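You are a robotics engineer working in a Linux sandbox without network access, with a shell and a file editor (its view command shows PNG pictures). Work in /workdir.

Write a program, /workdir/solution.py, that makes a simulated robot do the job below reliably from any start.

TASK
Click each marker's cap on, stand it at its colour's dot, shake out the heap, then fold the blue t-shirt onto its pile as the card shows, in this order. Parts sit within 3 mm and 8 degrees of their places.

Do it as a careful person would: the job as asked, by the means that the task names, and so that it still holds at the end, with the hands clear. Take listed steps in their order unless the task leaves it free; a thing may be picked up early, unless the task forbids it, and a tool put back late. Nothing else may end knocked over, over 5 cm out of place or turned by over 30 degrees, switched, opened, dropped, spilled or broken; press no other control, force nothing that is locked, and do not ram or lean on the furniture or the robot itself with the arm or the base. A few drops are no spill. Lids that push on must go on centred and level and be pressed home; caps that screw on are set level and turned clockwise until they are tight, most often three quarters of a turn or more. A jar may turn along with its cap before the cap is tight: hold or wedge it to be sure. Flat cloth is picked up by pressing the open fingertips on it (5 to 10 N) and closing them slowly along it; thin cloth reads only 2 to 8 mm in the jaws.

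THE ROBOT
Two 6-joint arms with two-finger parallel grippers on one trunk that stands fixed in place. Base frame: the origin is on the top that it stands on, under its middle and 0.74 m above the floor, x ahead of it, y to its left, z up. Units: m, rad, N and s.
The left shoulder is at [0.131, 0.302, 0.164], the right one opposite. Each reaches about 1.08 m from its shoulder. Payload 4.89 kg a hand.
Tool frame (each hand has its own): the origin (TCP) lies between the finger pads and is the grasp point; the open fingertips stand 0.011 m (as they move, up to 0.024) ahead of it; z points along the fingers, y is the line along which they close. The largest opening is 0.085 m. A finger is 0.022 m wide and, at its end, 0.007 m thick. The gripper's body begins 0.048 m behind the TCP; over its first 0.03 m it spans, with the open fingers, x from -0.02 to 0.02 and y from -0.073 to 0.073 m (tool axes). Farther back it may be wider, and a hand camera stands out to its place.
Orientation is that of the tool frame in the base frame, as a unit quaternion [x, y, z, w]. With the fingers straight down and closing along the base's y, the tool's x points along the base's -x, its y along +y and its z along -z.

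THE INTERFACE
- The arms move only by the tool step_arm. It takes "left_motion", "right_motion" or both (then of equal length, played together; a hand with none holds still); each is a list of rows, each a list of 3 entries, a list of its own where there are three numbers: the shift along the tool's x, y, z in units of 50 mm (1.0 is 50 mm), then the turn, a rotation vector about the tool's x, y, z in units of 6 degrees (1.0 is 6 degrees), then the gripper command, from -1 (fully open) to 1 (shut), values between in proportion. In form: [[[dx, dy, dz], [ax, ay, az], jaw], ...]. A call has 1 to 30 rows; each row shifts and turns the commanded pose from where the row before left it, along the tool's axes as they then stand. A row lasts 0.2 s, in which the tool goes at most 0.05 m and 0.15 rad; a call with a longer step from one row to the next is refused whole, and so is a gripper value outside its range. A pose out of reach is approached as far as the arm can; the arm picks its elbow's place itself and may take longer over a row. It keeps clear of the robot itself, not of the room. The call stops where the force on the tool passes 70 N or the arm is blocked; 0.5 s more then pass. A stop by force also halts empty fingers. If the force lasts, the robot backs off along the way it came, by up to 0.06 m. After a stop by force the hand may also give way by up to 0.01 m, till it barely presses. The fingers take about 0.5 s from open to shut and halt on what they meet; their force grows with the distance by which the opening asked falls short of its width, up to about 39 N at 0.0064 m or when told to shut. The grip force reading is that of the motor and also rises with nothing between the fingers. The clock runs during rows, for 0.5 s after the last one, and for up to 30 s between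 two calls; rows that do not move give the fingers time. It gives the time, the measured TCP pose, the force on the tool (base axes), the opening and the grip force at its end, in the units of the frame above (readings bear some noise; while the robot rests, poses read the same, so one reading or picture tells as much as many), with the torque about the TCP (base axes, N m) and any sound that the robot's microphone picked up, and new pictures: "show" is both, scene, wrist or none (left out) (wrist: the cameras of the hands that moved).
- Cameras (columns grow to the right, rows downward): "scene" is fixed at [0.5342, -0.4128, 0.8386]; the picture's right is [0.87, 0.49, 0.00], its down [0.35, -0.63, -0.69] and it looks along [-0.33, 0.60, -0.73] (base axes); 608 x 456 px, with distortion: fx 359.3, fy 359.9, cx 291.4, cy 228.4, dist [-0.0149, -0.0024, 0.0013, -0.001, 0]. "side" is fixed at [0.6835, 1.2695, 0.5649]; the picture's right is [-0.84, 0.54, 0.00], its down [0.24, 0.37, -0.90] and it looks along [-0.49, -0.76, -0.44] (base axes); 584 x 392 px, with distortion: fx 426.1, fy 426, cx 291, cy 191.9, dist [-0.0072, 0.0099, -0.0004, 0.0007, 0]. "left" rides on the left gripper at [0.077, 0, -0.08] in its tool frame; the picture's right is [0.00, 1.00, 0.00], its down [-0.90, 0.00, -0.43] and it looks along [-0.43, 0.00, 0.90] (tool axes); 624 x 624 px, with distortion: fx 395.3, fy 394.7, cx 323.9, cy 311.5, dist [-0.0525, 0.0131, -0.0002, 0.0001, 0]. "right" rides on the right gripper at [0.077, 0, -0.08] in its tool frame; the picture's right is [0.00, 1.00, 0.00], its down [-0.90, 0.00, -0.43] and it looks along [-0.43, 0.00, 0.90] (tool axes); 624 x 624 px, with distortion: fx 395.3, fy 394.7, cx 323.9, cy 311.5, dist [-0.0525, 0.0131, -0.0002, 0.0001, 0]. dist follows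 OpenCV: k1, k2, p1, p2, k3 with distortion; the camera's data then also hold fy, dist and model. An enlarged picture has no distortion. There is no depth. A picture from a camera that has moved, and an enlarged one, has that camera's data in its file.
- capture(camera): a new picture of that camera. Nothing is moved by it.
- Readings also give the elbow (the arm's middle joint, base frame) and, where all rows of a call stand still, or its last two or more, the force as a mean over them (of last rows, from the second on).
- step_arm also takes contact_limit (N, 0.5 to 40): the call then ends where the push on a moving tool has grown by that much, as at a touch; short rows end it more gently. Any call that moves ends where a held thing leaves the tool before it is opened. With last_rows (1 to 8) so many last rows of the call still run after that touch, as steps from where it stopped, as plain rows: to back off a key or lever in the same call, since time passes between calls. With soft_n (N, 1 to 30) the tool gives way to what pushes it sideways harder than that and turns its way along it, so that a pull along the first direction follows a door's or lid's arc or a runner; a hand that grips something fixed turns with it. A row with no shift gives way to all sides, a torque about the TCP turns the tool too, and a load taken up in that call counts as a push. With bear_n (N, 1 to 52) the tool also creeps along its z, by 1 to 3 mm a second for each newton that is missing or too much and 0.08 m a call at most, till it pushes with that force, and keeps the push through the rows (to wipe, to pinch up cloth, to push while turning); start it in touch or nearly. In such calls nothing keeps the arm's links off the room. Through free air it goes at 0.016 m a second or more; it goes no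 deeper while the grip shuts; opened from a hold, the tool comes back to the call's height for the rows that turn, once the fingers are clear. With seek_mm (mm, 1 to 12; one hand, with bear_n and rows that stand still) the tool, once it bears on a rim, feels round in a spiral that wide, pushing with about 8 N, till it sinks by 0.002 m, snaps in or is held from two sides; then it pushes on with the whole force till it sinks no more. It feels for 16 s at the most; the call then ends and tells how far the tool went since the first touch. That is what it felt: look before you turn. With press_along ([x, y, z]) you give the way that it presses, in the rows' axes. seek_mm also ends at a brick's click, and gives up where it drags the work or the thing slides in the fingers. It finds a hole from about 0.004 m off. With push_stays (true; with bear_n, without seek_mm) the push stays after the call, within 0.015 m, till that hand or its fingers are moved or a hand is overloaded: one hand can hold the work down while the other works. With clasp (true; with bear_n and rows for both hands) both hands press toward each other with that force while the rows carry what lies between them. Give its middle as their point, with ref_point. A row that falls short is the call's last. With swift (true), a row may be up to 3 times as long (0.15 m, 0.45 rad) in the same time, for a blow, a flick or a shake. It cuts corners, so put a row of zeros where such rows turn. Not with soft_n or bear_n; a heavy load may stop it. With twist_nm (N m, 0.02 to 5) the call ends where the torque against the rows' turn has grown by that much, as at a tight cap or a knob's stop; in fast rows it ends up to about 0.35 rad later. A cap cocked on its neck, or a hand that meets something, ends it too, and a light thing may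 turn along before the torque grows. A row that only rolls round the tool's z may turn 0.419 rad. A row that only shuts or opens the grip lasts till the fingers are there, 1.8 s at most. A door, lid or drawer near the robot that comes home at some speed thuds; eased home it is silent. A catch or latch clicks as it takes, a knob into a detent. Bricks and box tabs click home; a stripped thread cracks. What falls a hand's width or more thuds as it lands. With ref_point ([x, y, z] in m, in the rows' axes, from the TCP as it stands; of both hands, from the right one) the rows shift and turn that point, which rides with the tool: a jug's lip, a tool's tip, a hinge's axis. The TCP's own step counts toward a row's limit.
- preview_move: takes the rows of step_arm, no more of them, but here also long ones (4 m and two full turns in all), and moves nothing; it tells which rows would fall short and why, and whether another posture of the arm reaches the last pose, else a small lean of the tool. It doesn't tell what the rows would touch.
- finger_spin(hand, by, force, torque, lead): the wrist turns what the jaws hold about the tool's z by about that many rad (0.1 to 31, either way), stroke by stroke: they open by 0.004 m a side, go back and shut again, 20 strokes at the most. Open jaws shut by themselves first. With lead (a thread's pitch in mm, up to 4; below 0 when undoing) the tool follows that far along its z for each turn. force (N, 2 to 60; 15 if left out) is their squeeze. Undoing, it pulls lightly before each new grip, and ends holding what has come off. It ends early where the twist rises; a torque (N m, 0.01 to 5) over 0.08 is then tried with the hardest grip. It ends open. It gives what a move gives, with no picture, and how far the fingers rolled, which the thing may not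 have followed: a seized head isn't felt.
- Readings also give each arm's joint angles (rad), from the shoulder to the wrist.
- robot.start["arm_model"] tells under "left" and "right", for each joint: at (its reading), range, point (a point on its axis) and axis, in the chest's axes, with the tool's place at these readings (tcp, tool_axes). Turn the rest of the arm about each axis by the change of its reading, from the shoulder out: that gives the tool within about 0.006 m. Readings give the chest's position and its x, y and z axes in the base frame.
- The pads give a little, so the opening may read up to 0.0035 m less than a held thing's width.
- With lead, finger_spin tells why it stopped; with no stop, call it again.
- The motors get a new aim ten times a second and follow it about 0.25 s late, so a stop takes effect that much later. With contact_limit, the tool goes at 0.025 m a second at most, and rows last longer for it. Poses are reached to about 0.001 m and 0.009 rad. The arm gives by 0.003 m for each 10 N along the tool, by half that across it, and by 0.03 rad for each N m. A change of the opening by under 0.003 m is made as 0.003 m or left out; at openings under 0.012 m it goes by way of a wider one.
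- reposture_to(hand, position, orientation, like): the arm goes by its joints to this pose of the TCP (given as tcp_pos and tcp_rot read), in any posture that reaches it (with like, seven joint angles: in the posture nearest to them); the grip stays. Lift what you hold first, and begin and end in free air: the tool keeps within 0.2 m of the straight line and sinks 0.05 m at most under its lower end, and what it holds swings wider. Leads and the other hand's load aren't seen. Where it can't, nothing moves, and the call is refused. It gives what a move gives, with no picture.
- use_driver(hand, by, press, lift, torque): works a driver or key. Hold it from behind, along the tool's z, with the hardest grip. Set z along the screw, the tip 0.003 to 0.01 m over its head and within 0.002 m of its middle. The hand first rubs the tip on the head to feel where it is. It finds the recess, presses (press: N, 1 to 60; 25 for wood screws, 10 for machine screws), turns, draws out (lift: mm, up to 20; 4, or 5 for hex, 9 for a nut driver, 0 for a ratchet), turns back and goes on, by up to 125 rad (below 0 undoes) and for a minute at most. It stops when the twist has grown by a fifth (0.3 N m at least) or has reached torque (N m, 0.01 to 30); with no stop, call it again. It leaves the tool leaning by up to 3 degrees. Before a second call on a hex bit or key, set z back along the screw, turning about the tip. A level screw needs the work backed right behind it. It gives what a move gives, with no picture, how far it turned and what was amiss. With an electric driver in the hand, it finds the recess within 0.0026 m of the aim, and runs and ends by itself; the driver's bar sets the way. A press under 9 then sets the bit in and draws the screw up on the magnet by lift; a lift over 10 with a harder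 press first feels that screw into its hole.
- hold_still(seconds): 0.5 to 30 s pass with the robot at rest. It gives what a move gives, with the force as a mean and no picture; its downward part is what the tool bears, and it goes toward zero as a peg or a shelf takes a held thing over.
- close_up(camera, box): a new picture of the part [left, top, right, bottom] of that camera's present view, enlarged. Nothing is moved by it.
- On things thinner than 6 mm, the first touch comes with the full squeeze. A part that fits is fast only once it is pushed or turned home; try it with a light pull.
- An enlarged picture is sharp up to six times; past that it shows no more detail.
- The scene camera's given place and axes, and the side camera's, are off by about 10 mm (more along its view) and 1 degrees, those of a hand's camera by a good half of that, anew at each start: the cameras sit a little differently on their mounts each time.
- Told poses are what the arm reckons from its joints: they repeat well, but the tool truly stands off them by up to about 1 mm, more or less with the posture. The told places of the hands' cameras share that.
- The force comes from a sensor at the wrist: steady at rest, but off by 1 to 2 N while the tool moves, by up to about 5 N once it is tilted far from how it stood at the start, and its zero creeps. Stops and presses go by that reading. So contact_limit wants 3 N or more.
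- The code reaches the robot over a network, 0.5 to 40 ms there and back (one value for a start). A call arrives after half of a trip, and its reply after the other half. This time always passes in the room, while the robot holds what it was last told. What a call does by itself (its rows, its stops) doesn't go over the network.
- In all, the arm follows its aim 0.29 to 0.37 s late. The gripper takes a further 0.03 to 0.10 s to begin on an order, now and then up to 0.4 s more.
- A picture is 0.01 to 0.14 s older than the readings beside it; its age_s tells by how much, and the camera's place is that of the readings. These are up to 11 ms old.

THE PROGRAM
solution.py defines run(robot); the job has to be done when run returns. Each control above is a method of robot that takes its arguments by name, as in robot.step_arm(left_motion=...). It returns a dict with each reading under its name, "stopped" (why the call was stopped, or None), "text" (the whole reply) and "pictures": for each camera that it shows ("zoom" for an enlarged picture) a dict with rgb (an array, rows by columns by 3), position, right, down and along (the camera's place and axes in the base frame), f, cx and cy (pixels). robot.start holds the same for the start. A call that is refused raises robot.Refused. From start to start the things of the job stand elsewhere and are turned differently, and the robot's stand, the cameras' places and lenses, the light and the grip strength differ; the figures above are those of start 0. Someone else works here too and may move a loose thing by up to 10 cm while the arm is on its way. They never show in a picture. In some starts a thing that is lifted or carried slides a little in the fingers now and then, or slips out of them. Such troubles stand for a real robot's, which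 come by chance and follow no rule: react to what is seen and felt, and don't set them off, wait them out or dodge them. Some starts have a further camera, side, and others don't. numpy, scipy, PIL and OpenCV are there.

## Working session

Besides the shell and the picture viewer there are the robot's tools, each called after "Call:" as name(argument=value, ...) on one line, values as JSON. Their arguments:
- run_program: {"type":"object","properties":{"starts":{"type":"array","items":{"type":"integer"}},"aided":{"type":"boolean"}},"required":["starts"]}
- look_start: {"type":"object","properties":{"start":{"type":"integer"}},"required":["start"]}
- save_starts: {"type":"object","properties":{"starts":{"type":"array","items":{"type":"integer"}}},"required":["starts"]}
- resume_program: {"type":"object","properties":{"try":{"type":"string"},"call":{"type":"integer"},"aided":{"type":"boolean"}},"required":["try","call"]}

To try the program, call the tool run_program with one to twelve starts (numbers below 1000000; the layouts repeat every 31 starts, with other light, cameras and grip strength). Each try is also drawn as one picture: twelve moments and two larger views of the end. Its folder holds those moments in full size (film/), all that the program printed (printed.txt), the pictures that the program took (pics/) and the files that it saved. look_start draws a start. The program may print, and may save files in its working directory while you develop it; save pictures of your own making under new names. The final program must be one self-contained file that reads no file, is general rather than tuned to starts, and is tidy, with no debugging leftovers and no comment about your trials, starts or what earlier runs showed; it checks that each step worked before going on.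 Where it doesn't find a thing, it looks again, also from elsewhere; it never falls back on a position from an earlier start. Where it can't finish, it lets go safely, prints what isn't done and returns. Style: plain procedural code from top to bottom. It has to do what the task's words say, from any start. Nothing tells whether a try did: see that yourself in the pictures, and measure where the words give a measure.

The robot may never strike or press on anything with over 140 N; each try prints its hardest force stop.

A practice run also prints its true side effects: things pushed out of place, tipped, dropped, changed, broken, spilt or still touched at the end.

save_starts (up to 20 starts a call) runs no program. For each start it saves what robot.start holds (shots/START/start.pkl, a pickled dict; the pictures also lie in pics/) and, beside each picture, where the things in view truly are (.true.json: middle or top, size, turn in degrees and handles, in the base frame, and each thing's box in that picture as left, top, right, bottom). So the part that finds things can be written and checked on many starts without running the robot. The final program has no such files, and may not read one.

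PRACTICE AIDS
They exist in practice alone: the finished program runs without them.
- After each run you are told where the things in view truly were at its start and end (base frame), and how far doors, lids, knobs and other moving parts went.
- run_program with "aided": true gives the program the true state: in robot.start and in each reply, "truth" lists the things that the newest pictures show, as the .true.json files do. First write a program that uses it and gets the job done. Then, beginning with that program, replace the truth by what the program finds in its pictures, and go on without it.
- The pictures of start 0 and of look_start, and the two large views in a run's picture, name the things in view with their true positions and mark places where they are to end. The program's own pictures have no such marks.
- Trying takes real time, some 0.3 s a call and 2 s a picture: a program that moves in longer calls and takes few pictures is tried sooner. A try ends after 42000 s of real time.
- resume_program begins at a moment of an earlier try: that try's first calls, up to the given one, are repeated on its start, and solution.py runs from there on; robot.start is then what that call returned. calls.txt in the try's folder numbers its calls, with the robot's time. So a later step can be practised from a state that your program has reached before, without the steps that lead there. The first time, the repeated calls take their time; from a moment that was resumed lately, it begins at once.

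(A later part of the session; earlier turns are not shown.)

```bash
cd /workdir/src; cat shirt.py b1.py dbg.py
```

```text
ASIDE = (vec(-0.1, 0.9, 0.3), tool(250, 0), OPEN)
HALF_WIDTH, CREASE, NECK = 0.089, 0.235, 0.476
PILE, PILE_HALF = vec(0.35, 0.081, 0.05), np.array([0.122, 0.1075])


def inspect(z=0.003):
    """The shirt on the table, seen by both hands' cameras."""
    approach({"left": lookout("left", vec(0.31, 0.53, 0) + S["shift"], 0.62, (270, 300, 240, 330), rest()), "right": (*rest(), OPEN)})
    views = [glance("left")]
    approach({"left": ASIDE, "right": lookout("right", vec(0.31, 0.38, 0) + S["shift"], 0.48, (100, 120, 80, 140), ASIDE)})
    views.append(glance("right"))
    keep(S.get("tag", "table"), views)  #D
    m = cloth_map(views, z)
    if m is None:
        raise Stuck("the shirt isn't on the table")
    return m


def inspect_pile(z):
    """The pile, and what lies on it, from straight above."""
    approach({"left": ASIDE, "right": lookout("right", PILE + S["shift"] + S["pile moved"], 0.40, (120, 140, 100, 160), ASIDE, (15, 25, 40))})
    views = [glance("right", False)]
    keep("pile" if z > 0.05 else "bare", views)  #D
    m = cloth_map(views, z, boxes()[0, 1, 1] + 0.4 * (z - PILE[2]) + 0.01)
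    if m is None:
        raise Stuck("the pile isn't found")
    return m


def find_pile():
    """The pile's middle and the way in which its collars point."""
    (x, y), _, angle = cv2.minAreaRect((inspect_pile(0.047)["points"] * 1000).astype(np.float32))
    S["pile"] = vec(x / 1000, y / 1000, (135 + (angle + 45) % 90) * DEG)
    S["pile moved"] = at(S["pile"] - PILE - S["shift"], 0)
    print("pile", S["pile moved"], S["pile"][2] / DEG, _)  #D


def ways(lie):
    """The directions up the shirt and to its right."""
    return flat(lie[2]), flat(lie[2] - math.pi / 2)


def on_table(spot):
    return np.minimum(spot, at(S["table"][1] - 0.012, 0))


def edge_at(m, point, way, depth=0.004):
    """The spot so deep inside the shirt's outline on a line through the point, on the side to which the way leads."""
    points = at(point, 0) + np.arange(-0.06, 0.06, 0.001)[:, None] * way
    inside = np.flatnonzero(read(m, "outside", points) < 0)
    if not len(inside):
        raise Stuck("the shirt's edge isn't where it should be")
    return points[inside[-1]] - depth * way


def corner_at(m, point, way, within):
    """The point of the shirt near this one that lies farthest along a way."""
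    near = m["points"][np.linalg.norm(m["points"] - point[:2], axis=1) < within]
    if not len(near):
        raise Stuck("the shirt's corner isn't where it should be")
    return at(near[(near @ way[:2]).argmax()], 0)


def end_hold(m, way):
    end = corner_at(m, X, way, np.inf)
    return on_table(end + 0.008 * inward(m, end))


def hem_hold(m, lie, side):
    up, out = ways(lie)[0], side * ways(lie)[1]
    return on_table(edge_at(m, corner_at(m, on_shirt(lie, 0, 0.17 * side), out - up, 0.1) + 0.016 * up, out))


def cuff_hold(m, lie, side, u):
    """A spot on the cuff, so far up the shirt, and the way out from it."""
    out = on_shirt((0, 0, lie[2]), -0.575, 0.818 * side)
    return on_table(edge_at(m, on_shirt(lie, u, side * (0.21 + 0.7 * (u - 0.268))), out)), out


def release(width, hands=HANDS):
    go({h: (*pose(h), width) for h in hands} | {"rows": 3}, {h: (pose(h)[0] - 0.06 * pose(h)[1][:, 2], pose(h)[1]) for h in hands} | {"step": 0.025})


def hanging_length():
    """How far the shirt hangs down from the left hand."""
    top = tip_of("left")
    approach({"right": lookout("right", at(top, 0.3), 0.5, (90, 75, 105), None, (80, 70, 60))})
    v = glance("right")
    keep("hang", [v])  #D
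    heights, across = np.arange(top[2] - 0.15, 0.03, -0.004), unit(np.cross(top - v["place"], Z))
    grid = at(top, 0) + heights[:, None, None] * Z + np.arange(-0.16, 0.16, 0.004)[:, None] * across
    labels, count = ndimage.label(ndimage.binary_opening(is_blue(warp(v, grid)) & (warp(v, grid, v["hidden"]) == 0), iterations=2))
    if not count:
        raise Stuck("the shirt doesn't hang from the hand")
    return top[2] - heights[(labels == 1 + np.bincount(labels.ravel())[1:].argmax()).any(1)].min()


def over_the_edge(span, z):
    edge, y = S["table"][1, 0], max(0.24, 0.26 + S["shift"][1])
    return {"right": vec(edge + 0.04, y, z), "left": vec(edge + 0.02, y + span, z)}


def shake_out(m, spot, closing=None):
    """Shakes the shirt from this spot, takes its lowest corner with the right hand, shakes it between both and draws it onto the table."""
    edge, dy = S["table"][1, 0], max(S["shift"][1], 0)
    tail, way = vec(edge - 0.15, 0.31 + dy, 0), flat(110 * DEG)
    follow(pinch(m, {"left": [spot, at(spot, 0.3), at((spot + tail) / 2 + 0.08 * X, 0.6), at(tail + 0.07 * way, 0.66)]}, closing, 0.03))
    shake(["left"], 0.10, 3)
    length = hanging_length()
    follow(plan({"left": [at(tail, length + 0.02), at(tail + 0.10 * way, length - 0.06), at(tail + 0.40 * way, max(0.05, length - 0.33))]}))
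    approach({"right": lookout("right", tail + 0.08 * way, 0.35, (90, 110, 70))})
    views = [glance("right")]
    keep("tail", views)  #D
    m = cloth_map(views, 0.005)
    if m is None:
        raise Stuck("the shirt's lower end isn't seen")
    spot = end_hold(m, -way)
    slack = over_the_edge(length - 0.04, 0.37)
    pinch(m, {"right": [spot, at(spot, 0.22), slack["right"]]})
    follow(plan({h: [at(tip_of(h), max(0.22, tip_of(h)[2] + 0.05)), slack[h]] for h in HANDS}))
    follow(plan({"right": [slack["right"]], "left": [slack["left"] + 0.2 * Y]}), step=0.005, contact_limit=3)
    span = np.linalg.norm(tip_of("left") - tip_of("right")) - 0.012
    print("length", length, "span", span)  #D
    follow(plan({h: [p] for h, p in over_the_edge(span, 0.37).items()}))
    shake(HANDS, 0.09, 2)
    end = vec(edge - 0.18 + 0.27 * dy, 0.29 + 0.8 * dy, 0)
    rights = [over_the_edge(span, 0.14)["right"], at(end + 0.10 * X, 0.07), at(end, 0.012)]
    follow(plan({"right": rights, "left": [r + span * flat(angle * DEG) for r, angle in zip(rights, (93, 113, 134 + 45 * dy))]}))
    release(0.03)


def best_lie():
    """Where the spread shirt fits best between the board, the left arm's foot and the table's edges."""
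    edge = outline([1, -1])[0]

    def space(lie):
        points = on_shirt(lie, *edge.T)
        (x, y), near = S["table"][1] - points[:, :2].max(0), points[:, 1].min() - boxes()[0, 1, 1]
        foot = np.hypot(points[:, 0] - ARM_BASE[0], points[:, 1] + ARM_BASE[1]).min() - 0.075
        return min(foot, (x + 0.035) / 2, (y + 0.07) / 3, near - 0.005, 0.015) - 0.01 * lie[1]

    return max((vec(S["table"][1, 0] - 0.008 - 0.17 * math.sin(angle * DEG), y, angle * DEG) for angle in range(92, 108, 2) for y in np.arange(0.24, 0.42, 0.01)), key=space)


def spread(m, lie, side):
    """Lifts the shirt by the hem corner and the sleeve of this side, shakes it and draws it flat over the table's front edge.
    Taken by its outer side, the shirt is turned over."""
    goal = best_lie()
    up, out = ways(goal)
    (cuff, off_cuff), front, end = cuff_hold(m, lie, side, 0.345), over_the_edge(0, 0.37)["right"], on_shirt(goal, 0.012, -0.162)
    stops = [(front, flat(93 * DEG), 90), (at(front, 0.14), flat(95 * DEG), 90), (at(end + 0.33 * out, 0.10), up, 60), (at(end + 0.2 * out, 0.06), up, 25),
             (at(end + 0.06 * out, 0.035), up, 8), (at(end, 0.007), up, 0)]
    tracks, turn = {}, (goal[2] - lie[2]) / DEG
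    for hand, spot, far, turned in [("right", hem_hold(m, lie, side), 0, turn), ("left", cuff, 1, turn + V["flip turn"] * (side > 0))]:
        points = [np.r_[p + far * (0.365 * along + 0.075 * (math.sin(slope * DEG) * Z - math.cos(slope * DEG) * out)), turned * min(1, (k + 1) / 3)]
                  for k, (p, along, slope) in enumerate(stops)]
        tracks[hand] = [spot, at(spot, 0.22)] + stroked(points, -0.03 * out)
    legs = pinch(m, tracks, {"right": side * ways(lie)[1], "left": off_cuff})
    follow(legs[:2])
    shake(HANDS, 0.09, 2)
    lay(legs[2:], 0.048)


def find_shirt():
    """The shirt wherever it lies, a spot by which to lift it if it isn't on the table, and the way in which to pinch it there."""
    if not S.get("lifted"):
        for x, y, heading in [(0.02, 0.95, 200), (0.2, 0.95, 160), (-0.1, 0.95, 240)]:
            approach({"left": lookout("left", vec(x, y, -0.04) + S["shift"], 0.38, (heading, heading + 30, heading - 30), rest()), "right": (*rest(), OPEN)})
            views = [glance("left")]
            keep("heap", views)  #D
            m = cloth_map(views, -0.03)
            if m and m["points"][:, 1].mean() > S["table"][1, 1] + 0.03:
                way = flat(S["dice"].uniform(165, 200) * DEG)
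                return m, at(edge_at(m, at(m["points"].mean(0), 0) + 0.09 * way, way, 0.008), -0.04)
    return inspect(), None


def lay_open():
    """Shakes and spreads the shirt till it lies flat and face down. Gives its map and its lie."""
    m, spot = find_shirt()
    for _ in range(V["rounds"]):
        if spot is None:
            lie, misses = match(m, *outline([1, -1]))
            face_up = print_area(m) > 0.0004
            sides = {side: match(m, *side_piece(side)) for side in ((1, -1) if face_up else (-1, 1))}
            print("open", lie, best_lie(), f"{agreement(misses, 0.012):.2f} print {print_area(m) * 1e4:.1f}", *[f"| {s} {l[2] / DEG:.0f} {agreement(e, 0.008):.2f}" for s, (l, e) in sides.items()])  #D
            sides = {side: lie for side, (lie, misses) in sides.items() if agreement(misses, 0.008) > 0.65 and abs(lie[2] / DEG - 100) < 45}
            if len(sides) == 2 and not face_up and agreement(misses, 0.012) > 0.82 and abs(lie[2] / DEG - 100) < 15:
                return m, lie
        if spot is None and sides:
            side = next(iter(sides))
            spread(m, sides[side], side)
            S["tag"] = "flat"  #D
        else:
            shake_out(m, end_hold(m, flat(S["dice"].uniform(260, 300) * DEG)) if spot is None else spot)
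            S["tag"] = "diag"  #D
        m, spot = inspect(), None
    raise Stuck("the shirt doesn't lie flat")


def checked(m, lie, edge, what):
    """The lie near this one at which the shirt has this outline."""
    lie, misses = refine(m, lie, edge)
    print("check", what, lie, f"{agreement(misses, 0.008):.2f} {agreement(misses, 0.015):.2f} {np.nanmin(misses):.3f} {np.nanmax(misses):.3f}")  #D
    if agreement(misses, 0.015) < V["least"]:
        raise Stuck(what + " isn't straight")
    return lie


def fold_side(m, lie, side):
    """Folds this side of the shirt, with its sleeve, onto the back; the inner side comes first."""
    up, out = ways(lie)[0], side * ways(lie)[1]
    (cuff, off_cuff), tracks = cuff_hold(m, lie, side, 0.33), {}
    for hand, spot, crease, turn, pull, stroke in [("right", hem_hold(m, lie, side), HALF_WIDTH, 0, -0.004, -out),
                                                   ("left", cuff, HALF_WIDTH - 0.008 * (side > 0), 70 * side, 0.008, off_cuff - 2 * (off_cuff @ out) * out)]:
        flap = side * in_shirt(lie, spot)[1] - crease
        arc = [np.r_[spot - across * flap * out + pull * up + (0.007 * across + high * flap) * Z, turn * across / 2] for across, high in [(1, 0.92), (2, 0)]]
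        tracks[hand] = [spot] + stroked(arc, 0.03 * stroke)
    lay(pinch(m, tracks, {"right": out, "left": off_cuff}), 0.025)
    S["tag"] = "one" if side < 0 else "strip"  #D
    m = inspect(0.005)
    return m, checked(m, lie, np.clip(outline([1, -1])[0], [-1, -HALF_WIDTH], [1, HALF_WIDTH if side > 0 else 1]), "a side's fold")


def fold_hem(m, lie):
    """Draws the strip toward the robot by its hem corners, till both hands reach its collar, and folds the hem up to that."""
    up, out = ways(lie)
    sides = {"right": -1, "left": 1}
    closing = {h: unit(s * out - up) for h, s in sides.items()}
    spots = {h: corner_at(m, on_shirt(lie, 0, s * HALF_WIDTH), closing[h], 0.06) - 0.012 * closing[h] for h, s in sides.items()}
    half = np.linalg.norm(spots["left"] - spots["right"]) / 2
    drawn = np.r_[on_shirt((S["table"][1, 0] - 0.105, boxes()[0, 1, 1] + 0.035, 100 * DEG), -CREASE, 0)[:2], 100 * DEG]

    def tracks(steps):
        return {h: [np.r_[on_shirt(drawn, u, s * half, z), -s * turn] for u, z, turn in steps] for h, s in sides.items()}

    whole = tracks([(0.22, 0.06, 0), (0.06, 0.13, 0), (0.14, 0.21, 18), (0.26, 0.21, 45), (0.37, 0.10, 80), (0.425, 0.025, 90)])
    follow(pinch(m, {h: [spots[h]] + whole[h] for h in HANDS}, closing, 0.03, V["hem layers"])[:4], 0.035)
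    views = [glance(h) for h in HANDS]
    keep("dragged", views)  #D
    m = cloth_map(views, 0.003)
    seen, miss = find_collar(m, drawn) if m else (drawn, 1)
    print("dragged", drawn, seen, miss)  #D
    drawn = seen if miss < 0.003 else drawn
    follow(plan(tracks([(0.37, 0.10, 35), (0.425, 0.025, 45)])), 0.03)
    release(0.04)
    S["tag"] = "half"  #D
    m = inspect(0.01)
    edge = [(u, s * (HALF_WIDTH + 0.005)) for u in np.arange(0.25, 0.44, 0.01) for s in (1, -1)] + [(CREASE, w) for w in np.arange(-0.08, 0.081, 0.01)]
    return m, checked(m, drawn, np.array(edge), "the hem's fold")


def put_on_pile(m, lie):
    """Lifts the folded shirt by its inner edge, turns it and lays it face up on the pile."""
    find_pile()
    out, pile, length = ways(lie)[1], S["pile"], in_shirt(lie, m["points"])[0].max() - CREASE
    print("length", length)  #D
    if not 0.22 < length < 0.285:
        raise Stuck("the folded shirt has the wrong length")
    spots = {h: edge_at(m, on_shirt(lie, CREASE + u, -HALF_WIDTH), -out, 0.014) for h, u in (("left", 0.175), ("right", 0.025))}
    span, turn, tracks = np.linalg.norm(spots["left"] - spots["right"]), (pile[2] - lie[2]) / DEG, {}
    for (hand, spot), s in zip(spots.items(), (1, 0)):
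        turning = np.r_[on_shirt(pile, -0.08, 0.19, 0.32) + (s - 0.5) * span * flat((lie[2] + pile[2]) / 2), turn / 2]
        laying = [np.r_[on_shirt(pile, 0.027 - length / 2 + s * span, w, PILE[2] + z), turn] for w, z in [(-0.145, 0.26), (-0.145, 0.205), (-0.08, 0.18), (0.005, 0.105), (0.087, 0.022)]]
        tracks[hand] = [spot + 0.002 * Z, at(spot + 0.07 * out, 0.14), at(spot + 0.10 * out, 0.3), turning] + stroked(laying, 0.02 * ways(pile)[1])
    legs = pinch(m, tracks, {h: -out for h in HANDS}, 0.046, 8)
    follow(legs[:4], 0.035)
    lay(legs[4:], 0.025)
    m = inspect_pile(0.062)
    u, w = in_shirt(pile, m["points"])
    print("on pile", np.array([u.min(), u.max(), w.min(), w.max()]), print_area(m) * 1e4)  #D
    oblique()  #D
    if np.abs(u).max() > PILE_HALF[0] + 0.02 or np.abs(w).max() > PILE_HALF[1] + 0.02 or print_area(m) < 0.0004:
        raise Stuck("the shirt doesn't lie neatly on the pile")


def fold_shirt():
    find_pile()
    m, lie = lay_open()
    for side in (-1, 1):
        m, lie = fold_side(m, lie, side)
    put_on_pile(*fold_hem(m, lie))


def run(robot):
    global V
    begin(robot)
    V = {"flip turn": 70 * (START % 2), "rounds": 5, "least": 0.5, "hem layers": 4}
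    S["dice"] = np.random.default_rng(START)
    def job():
        quick_setup()
        pretend_slid()
        fold_shirt()
    guarded(job)

import time as _time, os as _os, re as _re, builtins as _b
_T0 = _time.time()
_m = _re.search(r"start(\d+)", _os.getcwd())
START = int(_m.group(1)) if _m else int(_os.environ.get("START", 0))
np.set_printoptions(precision=3, suppress=True, linewidth=200)
_LOG = open("log.txt", "w") if _m else None


def print(*a, **k):
    _b.print(*a, file=_LOG, flush=True)


def say(tag=""):
    r = S["last"]
    print(f"[{tag}] t={r['time']} wall={_time.time() - _T0:.0f}", *[f"| {h[0]} {np.round(r[h + '_tcp_pos'], 3).tolist()} F{r[h + '_contact_force']} w{r[h + '_gripper_width']:.4f}" for h in HANDS])


def shot(*cams):
    out = None
    for c in cams:
        r = S["robot"].capture(camera=c)
        for t in r.get("truth") or []:
            if t["name"] == "blue t-shirt":
                out = t
    if out:
        print("   truth", out["own_corners"], out["neck"], out["lies_open"], out["top_z"])
    return out


_call = call


def call(name, **kw):
    r = _call(name, **kw)
    extra = [l for l in r["text"].splitlines() if not _re.match(r"(time|left_|right_|chest|stopped in row|left joints|right joints|head pan|stops so far)", l)]
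    if extra and _LOG:
        print("   ##", name, " | ".join(extra)[:300], [np.round(np.r_[r[h + "_tcp_pos"], r[h + "_tcp_rot"]], 3).tolist() for h in HANDS] if "meet" in r["text"] else "")
    return r


import pickle as _pickle
_count = [0]
_snap = snap
TRUTH = [None]


def snap(hand, tag=""):
    r = S["robot"].capture(camera=hand)
    v = view(r["pictures"][hand], hand)
    t = [t for t in r.get("truth") or [] if t["name"] == "blue t-shirt"]
    TRUTH[0] = t[0] if t else None
    if tag:
        _count[0] += 1
        if t:
            print("   truth", tag, t[0].get("own_corners"), t[0].get("neck"), t[0].get("lies_open"), t[0].get("top_z"))
        if _LOG:
            _pickle.dump(dict(v=v, truth=TRUTH[0], shift=S["shift"], poses={h: pose(h) for h in HANDS}, all=r.get("truth")), open(f"v{_count[0]:02d}_{tag}.pkl", "wb"))
    return v


def fake_markers():
    for colour in COLOURS:
        S["rods"][colour, "standing"] = dict(kind="standing", colour=colour, length=0.142, centre=at(S["dots"][colour] - 0.0283 * X, 0.088), axis=Z)


def quick_setup():
    if _LOG:
        set_up_cameras()
    else:
        T = {t["name"]: t for t in S["robot"].start["truth"]}
        S["shift"] = at(np.array(T["class board"]["centre"][:2]) - [0.285, -0.002], 0)
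        S["table"] = np.array([[-0.33, -0.63], [0.52, 0.80]]) + S["shift"][:2]
        S["dots"] = {c: vec(0.1475, 0.048 + 0.04 * k, 0.049) + S["shift"] for k, c in enumerate(COLOURS)}
        park("left"); park("right")
    fake_markers()


def keep(tag, views):
    _count[0] += 1
    t = TRUTH[0]
    say(tag)
    if t:
        print("   truth", tag, {k: v for k, v in t.items() if k not in ("name", "box", "centre")})
    if _LOG:
        _pickle.dump(dict(views=views, v=views[0], truth=t, shift=S["shift"], mount=S["mount"], poses={h: pose(h) for h in HANDS}), open(f"v{_count[0]:02d}_{tag}.pkl", "wb"))


def resume_setup(path):
    d = _pickle.load(open("/workdir/runs/" + path, "rb"))
    S["shift"] = d["shift"]
    S["table"] = np.array([[-0.33, -0.63], [0.52, 0.80]]) + S["shift"][:2]
    for v in d["views"]:
        place, axes = v["told"]
        S["mount"][v["hand"]] = np.r_[axes.T @ (v["place"] - place), cv2.Rodrigues(axes.T @ v["axes"])[0].ravel()]
    S["mount"].update(d.get("mount", {}))
    S["dots"] = {c: vec(0.1475, 0.048 + 0.04 * k, 0.049) + S["shift"] for k, c in enumerate(COLOURS)}
    fake_markers()
    pretend_slid()
    for h in HANDS:
        S["jaw"][h] = 1.0 if opening(h) < 0.012 else jaw_of(opening(h))


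def pretend_slid():
    S["block moved"] = -Y * max(0, S["shift"][1] - 0.01 - S["shift"][0] / 3)
    for rod in S["rods"].values():
        rod["centre"] = rod["centre"] + S["block moved"]


_FILM = []


def film(tag, cams=HANDS, box=(130, 190, 520, 580)):
    if not _LOG or not cams:
        return
    for c in sorted(cams, key=str):
        if c in HANDS:
            im = S["robot"].capture(camera=c)["pictures"][c]["rgb"][box[1]:box[3], box[0]:box[2]]
        else:
            im = S["robot"].close_up(camera=c[0], box=list(c[1]))["pictures"]["zoom"]["rgb"]
        im = cv2.resize(np.ascontiguousarray(im[:, :, ::-1]), (260, 260), interpolation=cv2.INTER_AREA)
        cv2.putText(im, f"{tag} {c[0]}"[:30], (3, 14), 0, 0.45, (0, 255, 255), 1)
        _FILM.append(im)
    n = 6
    rows = _FILM + [np.zeros_like(_FILM[0])] * (-len(_FILM) % n)
    cv2.imwrite("sheet.png", np.vstack([np.hstack(rows[i:i + n]) for i in range(0, len(rows), n)]))


RUN = int(_re.search(r"runs/(\d+)", _os.getcwd()).group(1)) if _m else int(_os.environ.get("RUN", 0))


def old_map(path, z=0.003):
    resume_setup(path)
    return cloth_map(_pickle.load(open("/workdir/runs/" + path, "rb"))["views"], z)


def guarded(f):
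    try:
        f()
    except Exception as e:
        import traceback
        print("CRASH", traceback.format_exc()[-700:])
        say("end")


def truth(tag, hand="left"):
    snap(hand)
    t = TRUTH[0]
    print("   truth", tag, *(f"{h[0]} {tip_of(h)} {lean_of(h).round()}" for h in HANDS), *([t["own_corners"][:2], t["neck"], t["top_z"]] if t else []))


def oblique():
    approach({"right": lookout("right", vec(0.35, 0.081, 0.06) + S["shift"], 0.36, (100, 120, 80), ASIDE, (65, 55))})
    v = snap("right")
    if _LOG:
        cv2.imwrite("oblique.png", v["rgb"][:, :, ::-1])
```

```bash
cd /workdir/src; cat rods.py markers.py y3.py
```

```text
LENGTHS = {"cap": 0.042, "marker": 0.100, "capped": 0.142}
RADIUS = 0.0091
COMPASS = np.array([flat(k * math.pi / 12)[:2] for k in range(24)]).T


def ends(rod):
    return rod["centre"] - rod["axis"] * rod["length"] / 2, rod["centre"] + rod["axis"] * rod["length"] / 2


def outline_miss(v, blob, a, b):
    """By how many pixels the patch reaches past the outline of a rod from a to b, in each direction."""
    axis = unit(b - a)
    miss = (blob @ COMPASS).max(0) - (project(v, np.vstack([ring(a, axis, RADIUS), ring(b, axis, RADIUS)])) @ COMPASS).max(0)
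    return miss - 0.8 * np.clip(miss.mean(), -2.0, 0.5)


def fit_rod(sights, middle, axis, length):
    """The lying or standing rod whose outline best matches the patches in these views, and the miss that is left, in metres."""
    def rod(x):
        return {"centre": x[:3], "axis": spin(Z, x[3]) @ axis, "length": x[4] if axis[2] == 0 else length}

    def misses(x):
        return np.concatenate([outline_miss(v, blob, *ends(rod(x))) * np.linalg.norm(middle - v["place"]) / v["lens"][0, 0] for v, blob in sights])

    fit = least_squares(misses, np.r_[middle, 0, length], x_scale=[0.01, 0.01, 0.01, 0.3, 0.01], max_nfev=25)
    return dict(rod(fit.x), miss=np.sqrt(np.mean(fit.fun ** 2)))


def hulls(v, colour):
    whole = [b for b in blobs(v, colour) if b.min() > 1 and b.max() < len(v["rgb"]) - 2]
    return [cv2.convexHull(b.astype(np.int32))[:, 0].astype(float) for b in whole]


def guess(v, hull, z):
    points = on_level(v, hull, z)
    (x, y), sides, angle = cv2.minAreaRect((points[:, :2] * 1000).astype(np.float32))
    return vec(x, y, z * 1000) / 1000, flat((angle + 90 * (sides[1] > sides[0])) * DEG), max(sides) / 1000, min(sides) / 1000


def find_rods(views):
    """Caps, markers and capped markers that lie about, by colour and kind; a marker's axis points to its tip."""
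    rods = {}
    for colour in COLOURS:
        seen = [[(v, h, *guess(v, h, 0.018)) for h in hulls(v, colour)] for v in views]
        seen = [[s for s in group if 0.016 < s[4] < 0.18 and 0.012 < s[5] < 0.04] for group in seen]
        for one, two in itertools.combinations(seen, 2):
            for first, second in itertools.product(one, two):
                middle, axis, length = first[2:5]
                if unit(middle - first[0]["place"]) @ unit(middle - second[0]["place"]) > 0.98:
                    continue
                if np.linalg.norm(middle - second[2]) > 0.025 or abs(length - second[4]) > 0.04:
                    continue
                tries = [(middle, axis, length - 0.004)] + [(at(middle, 0.03), -Z, LENGTHS["cap"])] * (length < 0.06)
                rod = min((fit_rod([first[:2], second[:2]], *t) for t in tries), key=lambda r: r["miss"] + 0.1 * max(0, 0.036 - r["length"]))
                kind = min(LENGTHS, key=lambda k: abs(LENGTHS[k] - rod["length"]))
                rod["miss"] += 0.1 * abs(LENGTHS[kind] - rod["length"])
                if rod["miss"] < rods.get((colour, kind), {"miss": 0.002})["miss"] and 0.002 < rod["centre"][2] < 0.04:
                    rods[colour, kind] = settle(dict(rod, colour=colour, kind=kind, length=LENGTHS[kind]), [first[0], second[0]])
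    return rods


def settle(rod, views):
    """The rod set exactly on what bears it, and turned so that its axis points to the tip or the cap."""
    floor = 0.009 if on_board(rod["centre"], 0.002) else 0.0
    rest = floor + (rod["length"] / 2 if rod["axis"][2] else 0.008 if rod["kind"] == "marker" else 0.009)
    rod["level"] = abs(rod["centre"][2] - rest) < 0.005
    if rod["level"]:
        rod["centre"] = at(rod["centre"], rest)
    if rod["kind"] == "marker":
        beyond = np.linspace(0.054, 0.066, 7)[:, None] * rod["axis"]
        tint = [sum(np.hypot(*chroma(sample(v, rod["centre"] + side * beyond))).mean() for v in views) for side in (1, -1)]
        rod["axis"] = rod["axis"] * (1 if tint[0] < tint[1] else -1)
    if rod["kind"] == "capped" and rod["axis"] @ S["laid"].get(rod["colour"], Y) < 0:
        rod["axis"] = -rod["axis"]
    return rod


def on_board(p, margin):
    return np.all(np.abs(p[:2] - S["shift"][:2] - [0.285, -0.002]) < np.array([0.2, 0.215]) + margin)


def refit(v, rod):
    """The rod's place in one more view, or None if it isn't there."""
    def placed(x):
        return dict(rod, centre=rod["centre"] + at(x, 0), axis=spin(Z, x[2]) @ rod["axis"])

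    scale = np.linalg.norm(rod["centre"] - v["place"]) / v["lens"][0, 0]
    for hull in hulls(v, rod["colour"]):
        offset = guess(v, hull, rod["centre"][2])[0] - rod["centre"]
        if np.linalg.norm(offset) < 0.02:
            fit = least_squares(lambda x: outline_miss(v, hull, *ends(placed(x))) * scale, at(offset, 0), x_scale=[0.01, 0.01, 0.3], max_nfev=25)
            if np.sqrt(np.mean(fit.fun ** 2)) < 0.0015:
                return placed(fit.x)
    return None


PARK = {"left": (vec(0.34, 0.72, 0.32), tool(180, 0)), "right": (vec(0.50, -0.30, 0.30), tool(180, 0))}


def hover_over(p, R):
    return p - 0.045 * R[:, 2] + 0.03 * Z, R


def look_from(hand, target, choices, distance=0.3):
    """A picture of the target from the first of these (heading, tilt) choices that the arm has room for."""
    for heading, tilt in choices:
        p, R = aim(target, tool(heading, tilt), distance)
        if room(hand, p, R) > 0.012:
            travel(hand, p, R, OPEN, high=0.12)
            return [snap(hand)]
    return []


def park(hand):
    travel(hand, *PARK[hand], high=0.12)


def set_up_cameras():
    """Finds the marker block and measures, from its dots, how both hand cameras sit."""
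    park("left")
    for place in [(0.42, -0.03, 0.40), (0.36, 0.10, 0.34), (0.40, -0.12, 0.34)]:
        travel("right", vec(*place), tool(180, 24))
        views = [snap("right")]
        dots = find_dots(views[0])
        if len(dots) == len(COLOURS):
            break
    else:
        raise Stuck("the marker block's dots aren't found")
    middle = on_level(views[0], list(dots.values()), BLOCK_TOP).mean(0)
    for hand, turn, start in (("right", 1, 180), ("left", -1, 155)):
        S["table"] = np.array([[-0.33, -0.63], [0.52, 0.80]]) + middle[:2] - [0.1475, 0.108]
        for heading, tilt, distance, across in [(0, 12, 0.30, 0), (0, 45, 0.22, 0), (-55, 30, 0.21, 0.15), (5, 28, 0.24, -0.3)]:
            p, R = aim(middle, tool(start + turn * heading, tilt), distance, across, 0.1)
            if room(hand, p, R) > 0.005:
                travel(hand, p, R)
                views.append(snap(hand))
        park(hand)
    if fit_mounts(views) > 1.5:
        raise Stuck("the views of the dots don't agree")
    S["shift"] = at(np.mean(list(S["dots"].values()), axis=0) - [0.1475, 0.108, 0], 0)
    S["table"] = np.array([[-0.33, -0.63], [0.52, 0.80]]) + S["shift"][:2]


def survey(colours):
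    """Looks over the board, from more and more sides, till each of these colours' marker and cap are found."""
    ways = [((0.33, -0.10), 180, 22, 0.36), ((0.15, -0.12), 180, 10, 0.33), ((0.30, -0.12), 215, 38, 0.30), ((0.15, -0.12), 140, 35, 0.30),
            ((0.05, -0.04), 140, 12, 0.30), ((0.05, -0.04), 200, 30, 0.34), ((0.05, -0.17), 190, 30, 0.30), ((0.05, -0.02), 100, 25, 0.30),
            ((0.35, -0.28), 200, 15, 0.35), ((0.35, -0.28), 150, 40, 0.35), ((0.35, 0.15), 140, 15, 0.35), ((0.35, 0.15), 190, 40, 0.35)]
    views = []
    park("left")
    for k, (target, heading, tilt, distance) in enumerate(ways):
        views += look_from("right", at(target, 0.02) + S["shift"], [(heading + d, tilt + e) for e in (0, 15) for d in (0, -20, 20, -40)], distance)
        if k >= 3 and k % 2:
            S["rods"] = {key: rod for key, rod in S["rods"].items() if rod["kind"] == "standing"} | find_rods(views)
            print("survey", k, *[f"\n   {key} {r['centre']} {r['axis']} {r['miss']:.4f} {r['level']}" for key, r in S["rods"].items()])
            if all((c, "capped") in S["rods"] or {(c, "cap"), (c, "marker")} <= set(S["rods"]) for c in colours):
                return


def grasps(rod, hand, spots, leans, lengthwise=False):
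    """Ways to take the rod at these spots along it, with the fingers along each lean: (clearance, place, axes, opening)."""
    found = []
    for z, spot, side in itertools.product(leans, spots, (1, -1)):
        if abs(z @ rod["axis"]) > (0.3 if lengthwise else 0.85):
            continue
        across = unit(np.cross(z, rod["axis"]))
        R = frame(z - (z @ rod["axis"]) * rod["axis"], side * rod["axis"]) if lengthwise else frame(z, side * across)
        point = rod["centre"] + spot * (across if lengthwise else rod["axis"])
        size = rod["length"] if lengthwise else 0.0185
        free = min(room(hand, *pose_) for pose_ in [(point - 0.017 * R[:, 2], R), hover_over(point - 0.017 * R[:, 2], R)])
        slant = abs(R[:, 2] @ rod["axis"])
        for depth, gap in itertools.product((0.016, 0.012, 0.009, 0.0078, 0.0068) if free > 0.004 else (), (0.008, 0.003)):
            p = point - (tip_ahead(size) - 0.0036 - (depth - 0.0036 - 0.0074 * slant) / math.sqrt(1 - slant ** 2)) * R[:, 2]
            near = min(clutter(*hand_balls(p, R, w), but=[(rod["colour"], rod["kind"])]) for w in (size, size + 2 * gap))
            if near > 0.001:
                found.append((min(free, 0.03) / 3 + min(depth, 0.009) + gap + 0.008 * -R[2, 2] - 0.3 * abs(spot - spots[0]), p, R, size + 2 * gap))
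                break
    return sorted(found, key=lambda g: -g[0])


def lean(heading, tilt):
    return tool(heading, tilt)[:, 2]


def pick(hand, rod, p, R, width):
    """Takes the rod; gives its middle and axis in the tool's axes, or None if it isn't in the fingers."""
    travel(hand, *hover_over(p, R), max(width, 0.04), high=0.10)
    seen = refit(snap(hand), rod)
    if seen is None:
        print("not there")
        return None
    turn = spin(Z, math.atan2(np.cross(rod["axis"], seen["axis"])[2], rod["axis"] @ seen["axis"]))
    p, R = seen["centre"] + turn @ (p - rod["centre"]), turn @ R
    print("pick", hand, rod["colour"], rod["kind"], "moved", seen["centre"] - rod["centre"], "z", R[:, 2], "x", R[:, 0], width)
    go({hand: (p - 0.03 * R[:, 2], R, width), "rows": 3})
    reply = go({hand: (p, R), "step": 0.005}, contact_limit=5)
    if reply["stopped"] and np.linalg.norm(pose(hand)[0] - p) > 0.003:
        go({hand: hover_over(p, R)})
        return None
    grip(hand, 0.0)
    q, Q = pose(hand)
    go({hand: (q + 0.015 * Z, Q), "step": 0.008}, {hand: (at(q, max(0.085, q[2] + 0.02)), Q)})
    say("lifted")
    del S["rods"][rod["colour"], rod["kind"]]
    if not holds(hand):
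        grip(hand, 0.04)
        return None
    centre = Q.T @ (seen["centre"] - q)
    return dict(rod, centre=centre * [1, 0, 1], axis=Q.T @ seen["axis"])


def grip(hand, width):
    go({hand: (*pose(hand), width)})


def holds(hand):
    return opening(hand) > 0.01


def holding(held, centre, axis, roll=0.0):
    """The tool pose that gives the held rod this middle and axis, with the fingers rolled by so much from their steepest."""
    mine = frame(held["axis"], Z if abs(held["axis"][2]) < 0.99 else X)
    R = spin(axis, roll * DEG) @ frame(axis, -Z if abs(axis[2]) < 0.99 else X) @ mine.T
    return centre - R @ held["centre"], R


def rod_balls(rod):
    a, b = ends(rod)
    return np.linspace(a, b + 0.03 * rod["axis"] * (rod["kind"] == "marker"), 8), np.full(8, 0.0095)


def lay_down(hand, held, wish=None):
    """Puts the held rod down flat where there is room, as near as can be to the wished (middle, axis)."""
    best = (-np.inf,)
    spots = [(vec(x, y, 0) + S["shift"], flat(a * DEG)) for x in (0.15, 0.19, 0.23, 0.285, 0.34, 0.395, 0.45) for y in (-0.16, -0.115, -0.07) for a in range(0, 360, 45)]
    for k, (spot, axis) in enumerate([wish] * (wish is not None) + spots):
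        rod = dict(held, centre=at(spot, 0.0192), axis=axis)
        p, R = holding(held, rod["centre"], axis)
        centres, radii = rod_balls(rod)
        space = clutter(centres + 0.004 * Z, radii), clutter(*hand_balls(p + 0.003 * Z, R, opening(hand) + 0.012))
        if min(space) > 0.0:
            wide = min(clutter(centres + 0.012 * Z, radii + 0.0), 0.012) + min([np.linalg.norm(r["centre"] - spot) for r in S["rods"].values()] + [0.07])
            free = min(room(hand, p, R), room(hand, at(hover_over(p, R)[0], 0.11), R))
            both = min(free, 0.03) + min(np.linalg.norm((spot - ARM_BASE)[:2]), 0.33) / 2
            score = wide + both + (wish is not None and k == 0)
            if free > 0.005 and score > best[0]:
                best = (score, p, R, rod)
    if len(best) == 1:
        raise Stuck("there is no room to put a thing down")
    _, p, R, rod = best
    travel(hand, p + 0.02 * Z, R, high=0.085)
    go({hand: (p - 0.002 * Z, R), "step": 0.004}, contact_limit=3)
    say("laid")
    grip(hand, opening(hand) + 0.014)
    go({hand: (pose(hand)[0] - 0.03 * R[:, 2], R)}, {hand: (at(hover_over(p, R)[0], 0.11), R)})
    S["rods"][rod["colour"], rod["kind"]] = dict(rod, level=True)
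    S["laid"][rod["colour"]] = rod["axis"]


def take_cap(colour):
    """The cap in a hand, held across: (hand, cap), or None where it first had to be moved or was missed."""
    rod = S["rods"][colour, "cap"]
    leans = [lean(h, t) for t in (0, 15, 30, 45, 57) for h in range(0, 360, 30 if t else 360)]
    for hand, lengthwise in itertools.product(("right", "left"), (False, True)[:1 + (rod["axis"][2] == 0)]):
        ways = grasps(rod, hand, (0, 0.006, -0.006), leans, lengthwise)
        if ways:
            held = pick(hand, rod, *ways[0][1:])
            if held and (lengthwise or not rod["level"]):
                lay_down(hand, held)
                return None
            return held and (hand, held)
    raise Stuck(f"the {colour} cap can't be reached")


def meeting(cap_hand, cap, marker):
    """Where the two hands bring cap and marker together: the joint's place, the marker's way, and each hand's roll."""
    joint, hand = vec(0.34, -0.11, 0.085) + S["shift"], OTHER[cap_hand]
    best = (-np.inf,)
    for heading, mine, theirs in itertools.product(range(0, 360, 30), (-40, -20, 0, 20, 40), (-40, -20, 0, 20, 40)):
        way = flat(heading * DEG)
        if way[1] * (1 if hand == "left" else -1) > 0.01:
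            continue
        a, b = holding(marker, joint - 0.05 * way, way, mine), holding(cap, joint + 0.021 * way, -way, theirs)
        score = min(room(hand, *a, b), room(cap_hand, *b, a), 0.05) - 0.0001 * (abs(mine) + abs(theirs))
        if score > best[0]:
            (c, r), (d, s) = hand_balls(*a, 0.03), hand_balls(*b, 0.04)
            score = min(score, (np.linalg.norm(c[:, None] - d[None], axis=2) - r[:, None] - s[None]).min(), 3 * clutter(c, r), 3 * clutter(d, s),
                        room(cap_hand, b[0] + 0.06 * way, b[1], a))
            best = max(best, (score, way, a, b), key=lambda m: m[0])
    print("meeting", best[0], best[1], best[2][1][:, 2], best[3][1][:, 2])
    return best[1:]


def click_cap(colour):
    taken = take_cap(colour)
    if not taken:
        return False
    cap_hand, cap = taken
    hand = OTHER[cap_hand]
    v = snap(cap_hand)
    cap["axis"] = cap["axis"] * mouth_side(v, cap_hand, cap)
    rod = S["rods"][colour, "marker"]
    step_aside(cap_hand)
    ways = grasps(rod, hand, (-0.015,), [-Z])
    marker = pick(hand, rod, *ways[0][1:])
    assert marker
    for turn in range(2):
        way, a, b = meeting(cap_hand, cap, marker)
        travel(hand, *a, high=0.085)
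        travel(cap_hand, b[0] + 0.045 * way, b[1], high=0.085)
        r = go({cap_hand: (b[0] - 0.004 * way, b[1]), "step": 0.004}, contact_limit=4)
        say("touch"); print("short by", (pose(cap_hand)[0] - b[0]) @ way)
        if (pose(cap_hand)[0] - b[0]) @ way < 0.02:
            break
        go({cap_hand: (b[0] + 0.07 * way, b[1])})
        step_aside(cap_hand)
        cap["axis"] = -cap["axis"]
    base = pose(cap_hand)[0]
    out = []
    for k in range(1, 13):
        r = go({cap_hand: (pose(cap_hand)[0] - 0.002 * way, b[1])}) if MODE == 0 else call("step_arm", **{cap_hand + "_motion": [[[0, 0, 0], [0, 0, 0], 1.0]] * 8}, bear_n=10 + 5 * k, press_along=(b[1].T @ -way).tolist())
        out.append(f"{force(cap_hand) @ way:.0f}/{force(hand) @ way:.0f}N {1000 * (pose(cap_hand)[0] - pose(hand)[0] - b[0] + a[0]) @ way:.1f}" + ("SNAP" if r.get("heard") else ""))
        if r.get("heard") or (MODE and k > 6):
            break
    print("PUSH", colour, S["last"][hand + "_grip_force"], *out, sep=" | ")
    go({cap_hand: (pose(cap_hand)[0] + 0.004 * way, b[1])})
    grip(cap_hand, 0.035)
    p, R = pose(cap_hand)
    go({cap_hand: (p - 0.05 * R[:, 2], R)})
    step_aside(cap_hand)
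    capped = dict(marker, kind="capped", length=LENGTHS["capped"], centre=marker["centre"] + 0.021 * marker["axis"])
    lay_down(hand, capped, (rod["centre"] + 0.021 * rod["axis"], rod["axis"]))
    step_aside(hand)
    return True


def step_aside(hand):
    travel(hand, vec(0.47, -0.39, 0.10) + S["shift"] if hand == "right" else vec(0.48, 0.33, 0.10), tool(180, 0), high=0.085)


def mouth_side(v, hand, cap):
    """1 if the held cap's axis points to its mouth, else -1: the end that faces the camera is either a plain disc or a ring."""
    p, R = pose(hand)
    centre, axis = p + R @ cap["centre"], R @ cap["axis"]
    side = 1 if axis @ (v["place"] - centre) > 0 else -1
    plain = []
    for slide in np.linspace(-0.004, 0.004, 9):
        end = centre + side * axis * (0.021 + slide)
        disc = sample(v, np.vstack([ring(end, axis, r) for r in (0.002, 0.004, 0.0055, 0.007)]))
        beyond = sample(v, ring(end + side * axis * 0.003, axis, 0.0091))
        plain.append((tinted(disc, cap["colour"]).mean(), tinted(beyond, cap["colour"]).mean(), np.log(disc.max(1) + 6).std()))
    print("mouth", side, *[f"{a:.2f}/{b:.2f}/{c:.3f}" for a, b, c in plain])
    return -side if min([c for a, b, c in plain if a > 0.95 and b < 0.7] + [1]) < 0.06 else side


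def stand(colour):
    rod, hand = S["rods"][colour, "capped"], "right"
    hole = S["dots"][colour] - 0.0283 * X
    best = (-np.inf,)
    for tilt in (40, 30):
        for score, p, R, width in grasps(rod, hand, (0.02, 0.035), [unit(-Z - math.tan(tilt * DEG) * rod["axis"])]):
            held = dict(rod, centre=R.T @ (rod["centre"] - p), axis=R.T @ rod["axis"])
            for roll in range(0, 360, 15):
                q, Q = holding(held, at(hole, 0.015 + 0.071), Z, roll)
                free = min(room(hand, q, Q), room(hand, q + 0.06 * Z, Q), 3 * clutter(*hand_balls(q, Q, 0.026)), 0.04)
                best = max(best, (free + score / 10, p, R, width, roll), key=lambda b: b[0])
    print("stand", colour, best[0], best[4])
    held = pick(hand, rod, *best[1:4])
    if not held:
        return False
    q, Q = holding(held, at(hole, BLOCK_TOP + 0.071), Z, best[4])
    p, R = pose(hand)
    travel(hand, at(p, 0.19), R)
    travel(hand, q + 0.04 * Z + 0.05 * unit(at(-Q[:, 2], 0)), Q)
    go({hand: (q + 0.025 * Z, Q)}, {hand: (q + 0.005 * Z, Q), "step": 0.01})
    snap(hand)
    go({hand: (q - 0.02 * Z, Q), "step": 0.003}, contact_limit=3)
    say("touch"); print("sunk", q - pose(hand)[0])
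    if q[2] - pose(hand)[0][2] < 0.008:
        r = call("step_arm", **{hand + "_motion": [[[0, 0, 0], [0, 0, 0], 1.0]] * 3}, bear_n=6, seek_mm=4, press_along=(Q.T @ -Z).tolist())
        say("seek"); print("sunk", q - pose(hand)[0])
        snap(hand)
    p, Q = pose(hand)
    go({hand: (at(p, q[2] - 0.045), Q), "step": 0.004}, contact_limit=4)
    say("down"); print("sunk", q - pose(hand)[0])
    grip(hand, 0.026)
    p, Q = pose(hand)
    go({hand: (p + 0.04 * unit(at(-Q[:, 2], 0)), Q), "step": 0.015}, {hand: (at(p + 0.09 * unit(at(-Q[:, 2], 0)), 0.18), Q)})
    S["rods"][colour, "standing"] = dict(rod, kind="standing", centre=at(hole, 0.085), axis=Z)
    return True


def slide_block(by):
    end = S["dots"]["red"] - vec(0.0205, 0.012, 0.024)
    R = tool(270, -35)
    p = end - 0.008 * R[:, 2]
    print("room", room("right", p, R), room("right", p + by, R))
    travel("right", p - 0.06 * R[:, 2], R, OPEN, high=0.10)
    go(right=(p, R), step=0.01, contact_limit=5); say("at block")
    grip("right", 0.064); say("gripped")
    go(right=(p + by, R), step=0.005, contact_limit=12); say("slid")
    grip("right", OPEN)
    go(right=(pose("right")[0] - 0.07 * R[:, 2], R))


def run(robot):
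    global MODE
    MODE = START % 2
    begin(robot)
    try:
        set_up_cameras()
        survey(COLOURS)
        for colour in COLOURS:
            for attempt in range(3):
                try:
                    if click_cap(colour):
                        break
                except Stuck as e:
                    print("STUCK", e)
                    if holds("left") and opening("left") < 0.02 or holds("right") and opening("right") < 0.02:
                        raise
                    break
                survey([colour])
        travel("left", vec(0.0, 0.80, 0.30), tool(250, 0))
        slide_block(vec(0, -0.09, 0))
        look_from("right", at(S["dots"]["yellow"], 0.06), [(170, 30)])
    except Exception as e:
        import traceback
        print("CRASH", traceback.format_exc()[-600:])
```

```bash
cd /workdir; python all.py 066_start3 066_start13 066_start4 066_start9; grep -l leant runs/*/log.txt runs/*/printed.txt 2>/dev/null | head -40; ls runs/066_start3
```

```text
runs/066_start1/log.txt
runs/066_start20/log.txt
runs/066_start3/log.txt
runs/066_start6/log.txt
calls.txt
film
film.png
log.txt
oblique.png
pics
printed.txt
solution.py
v01_bare.pkl
v02_heap.pkl
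v03_hang.pkl
v04_tail.pkl
v05_diag.pkl
v06_flat.pkl
v07_flat.pkl
v08_one.pkl
v09_strip.pkl
v10_dragged.pkl
v11_half.pkl
v12_bare.pkl
v13_pile.pkl
```

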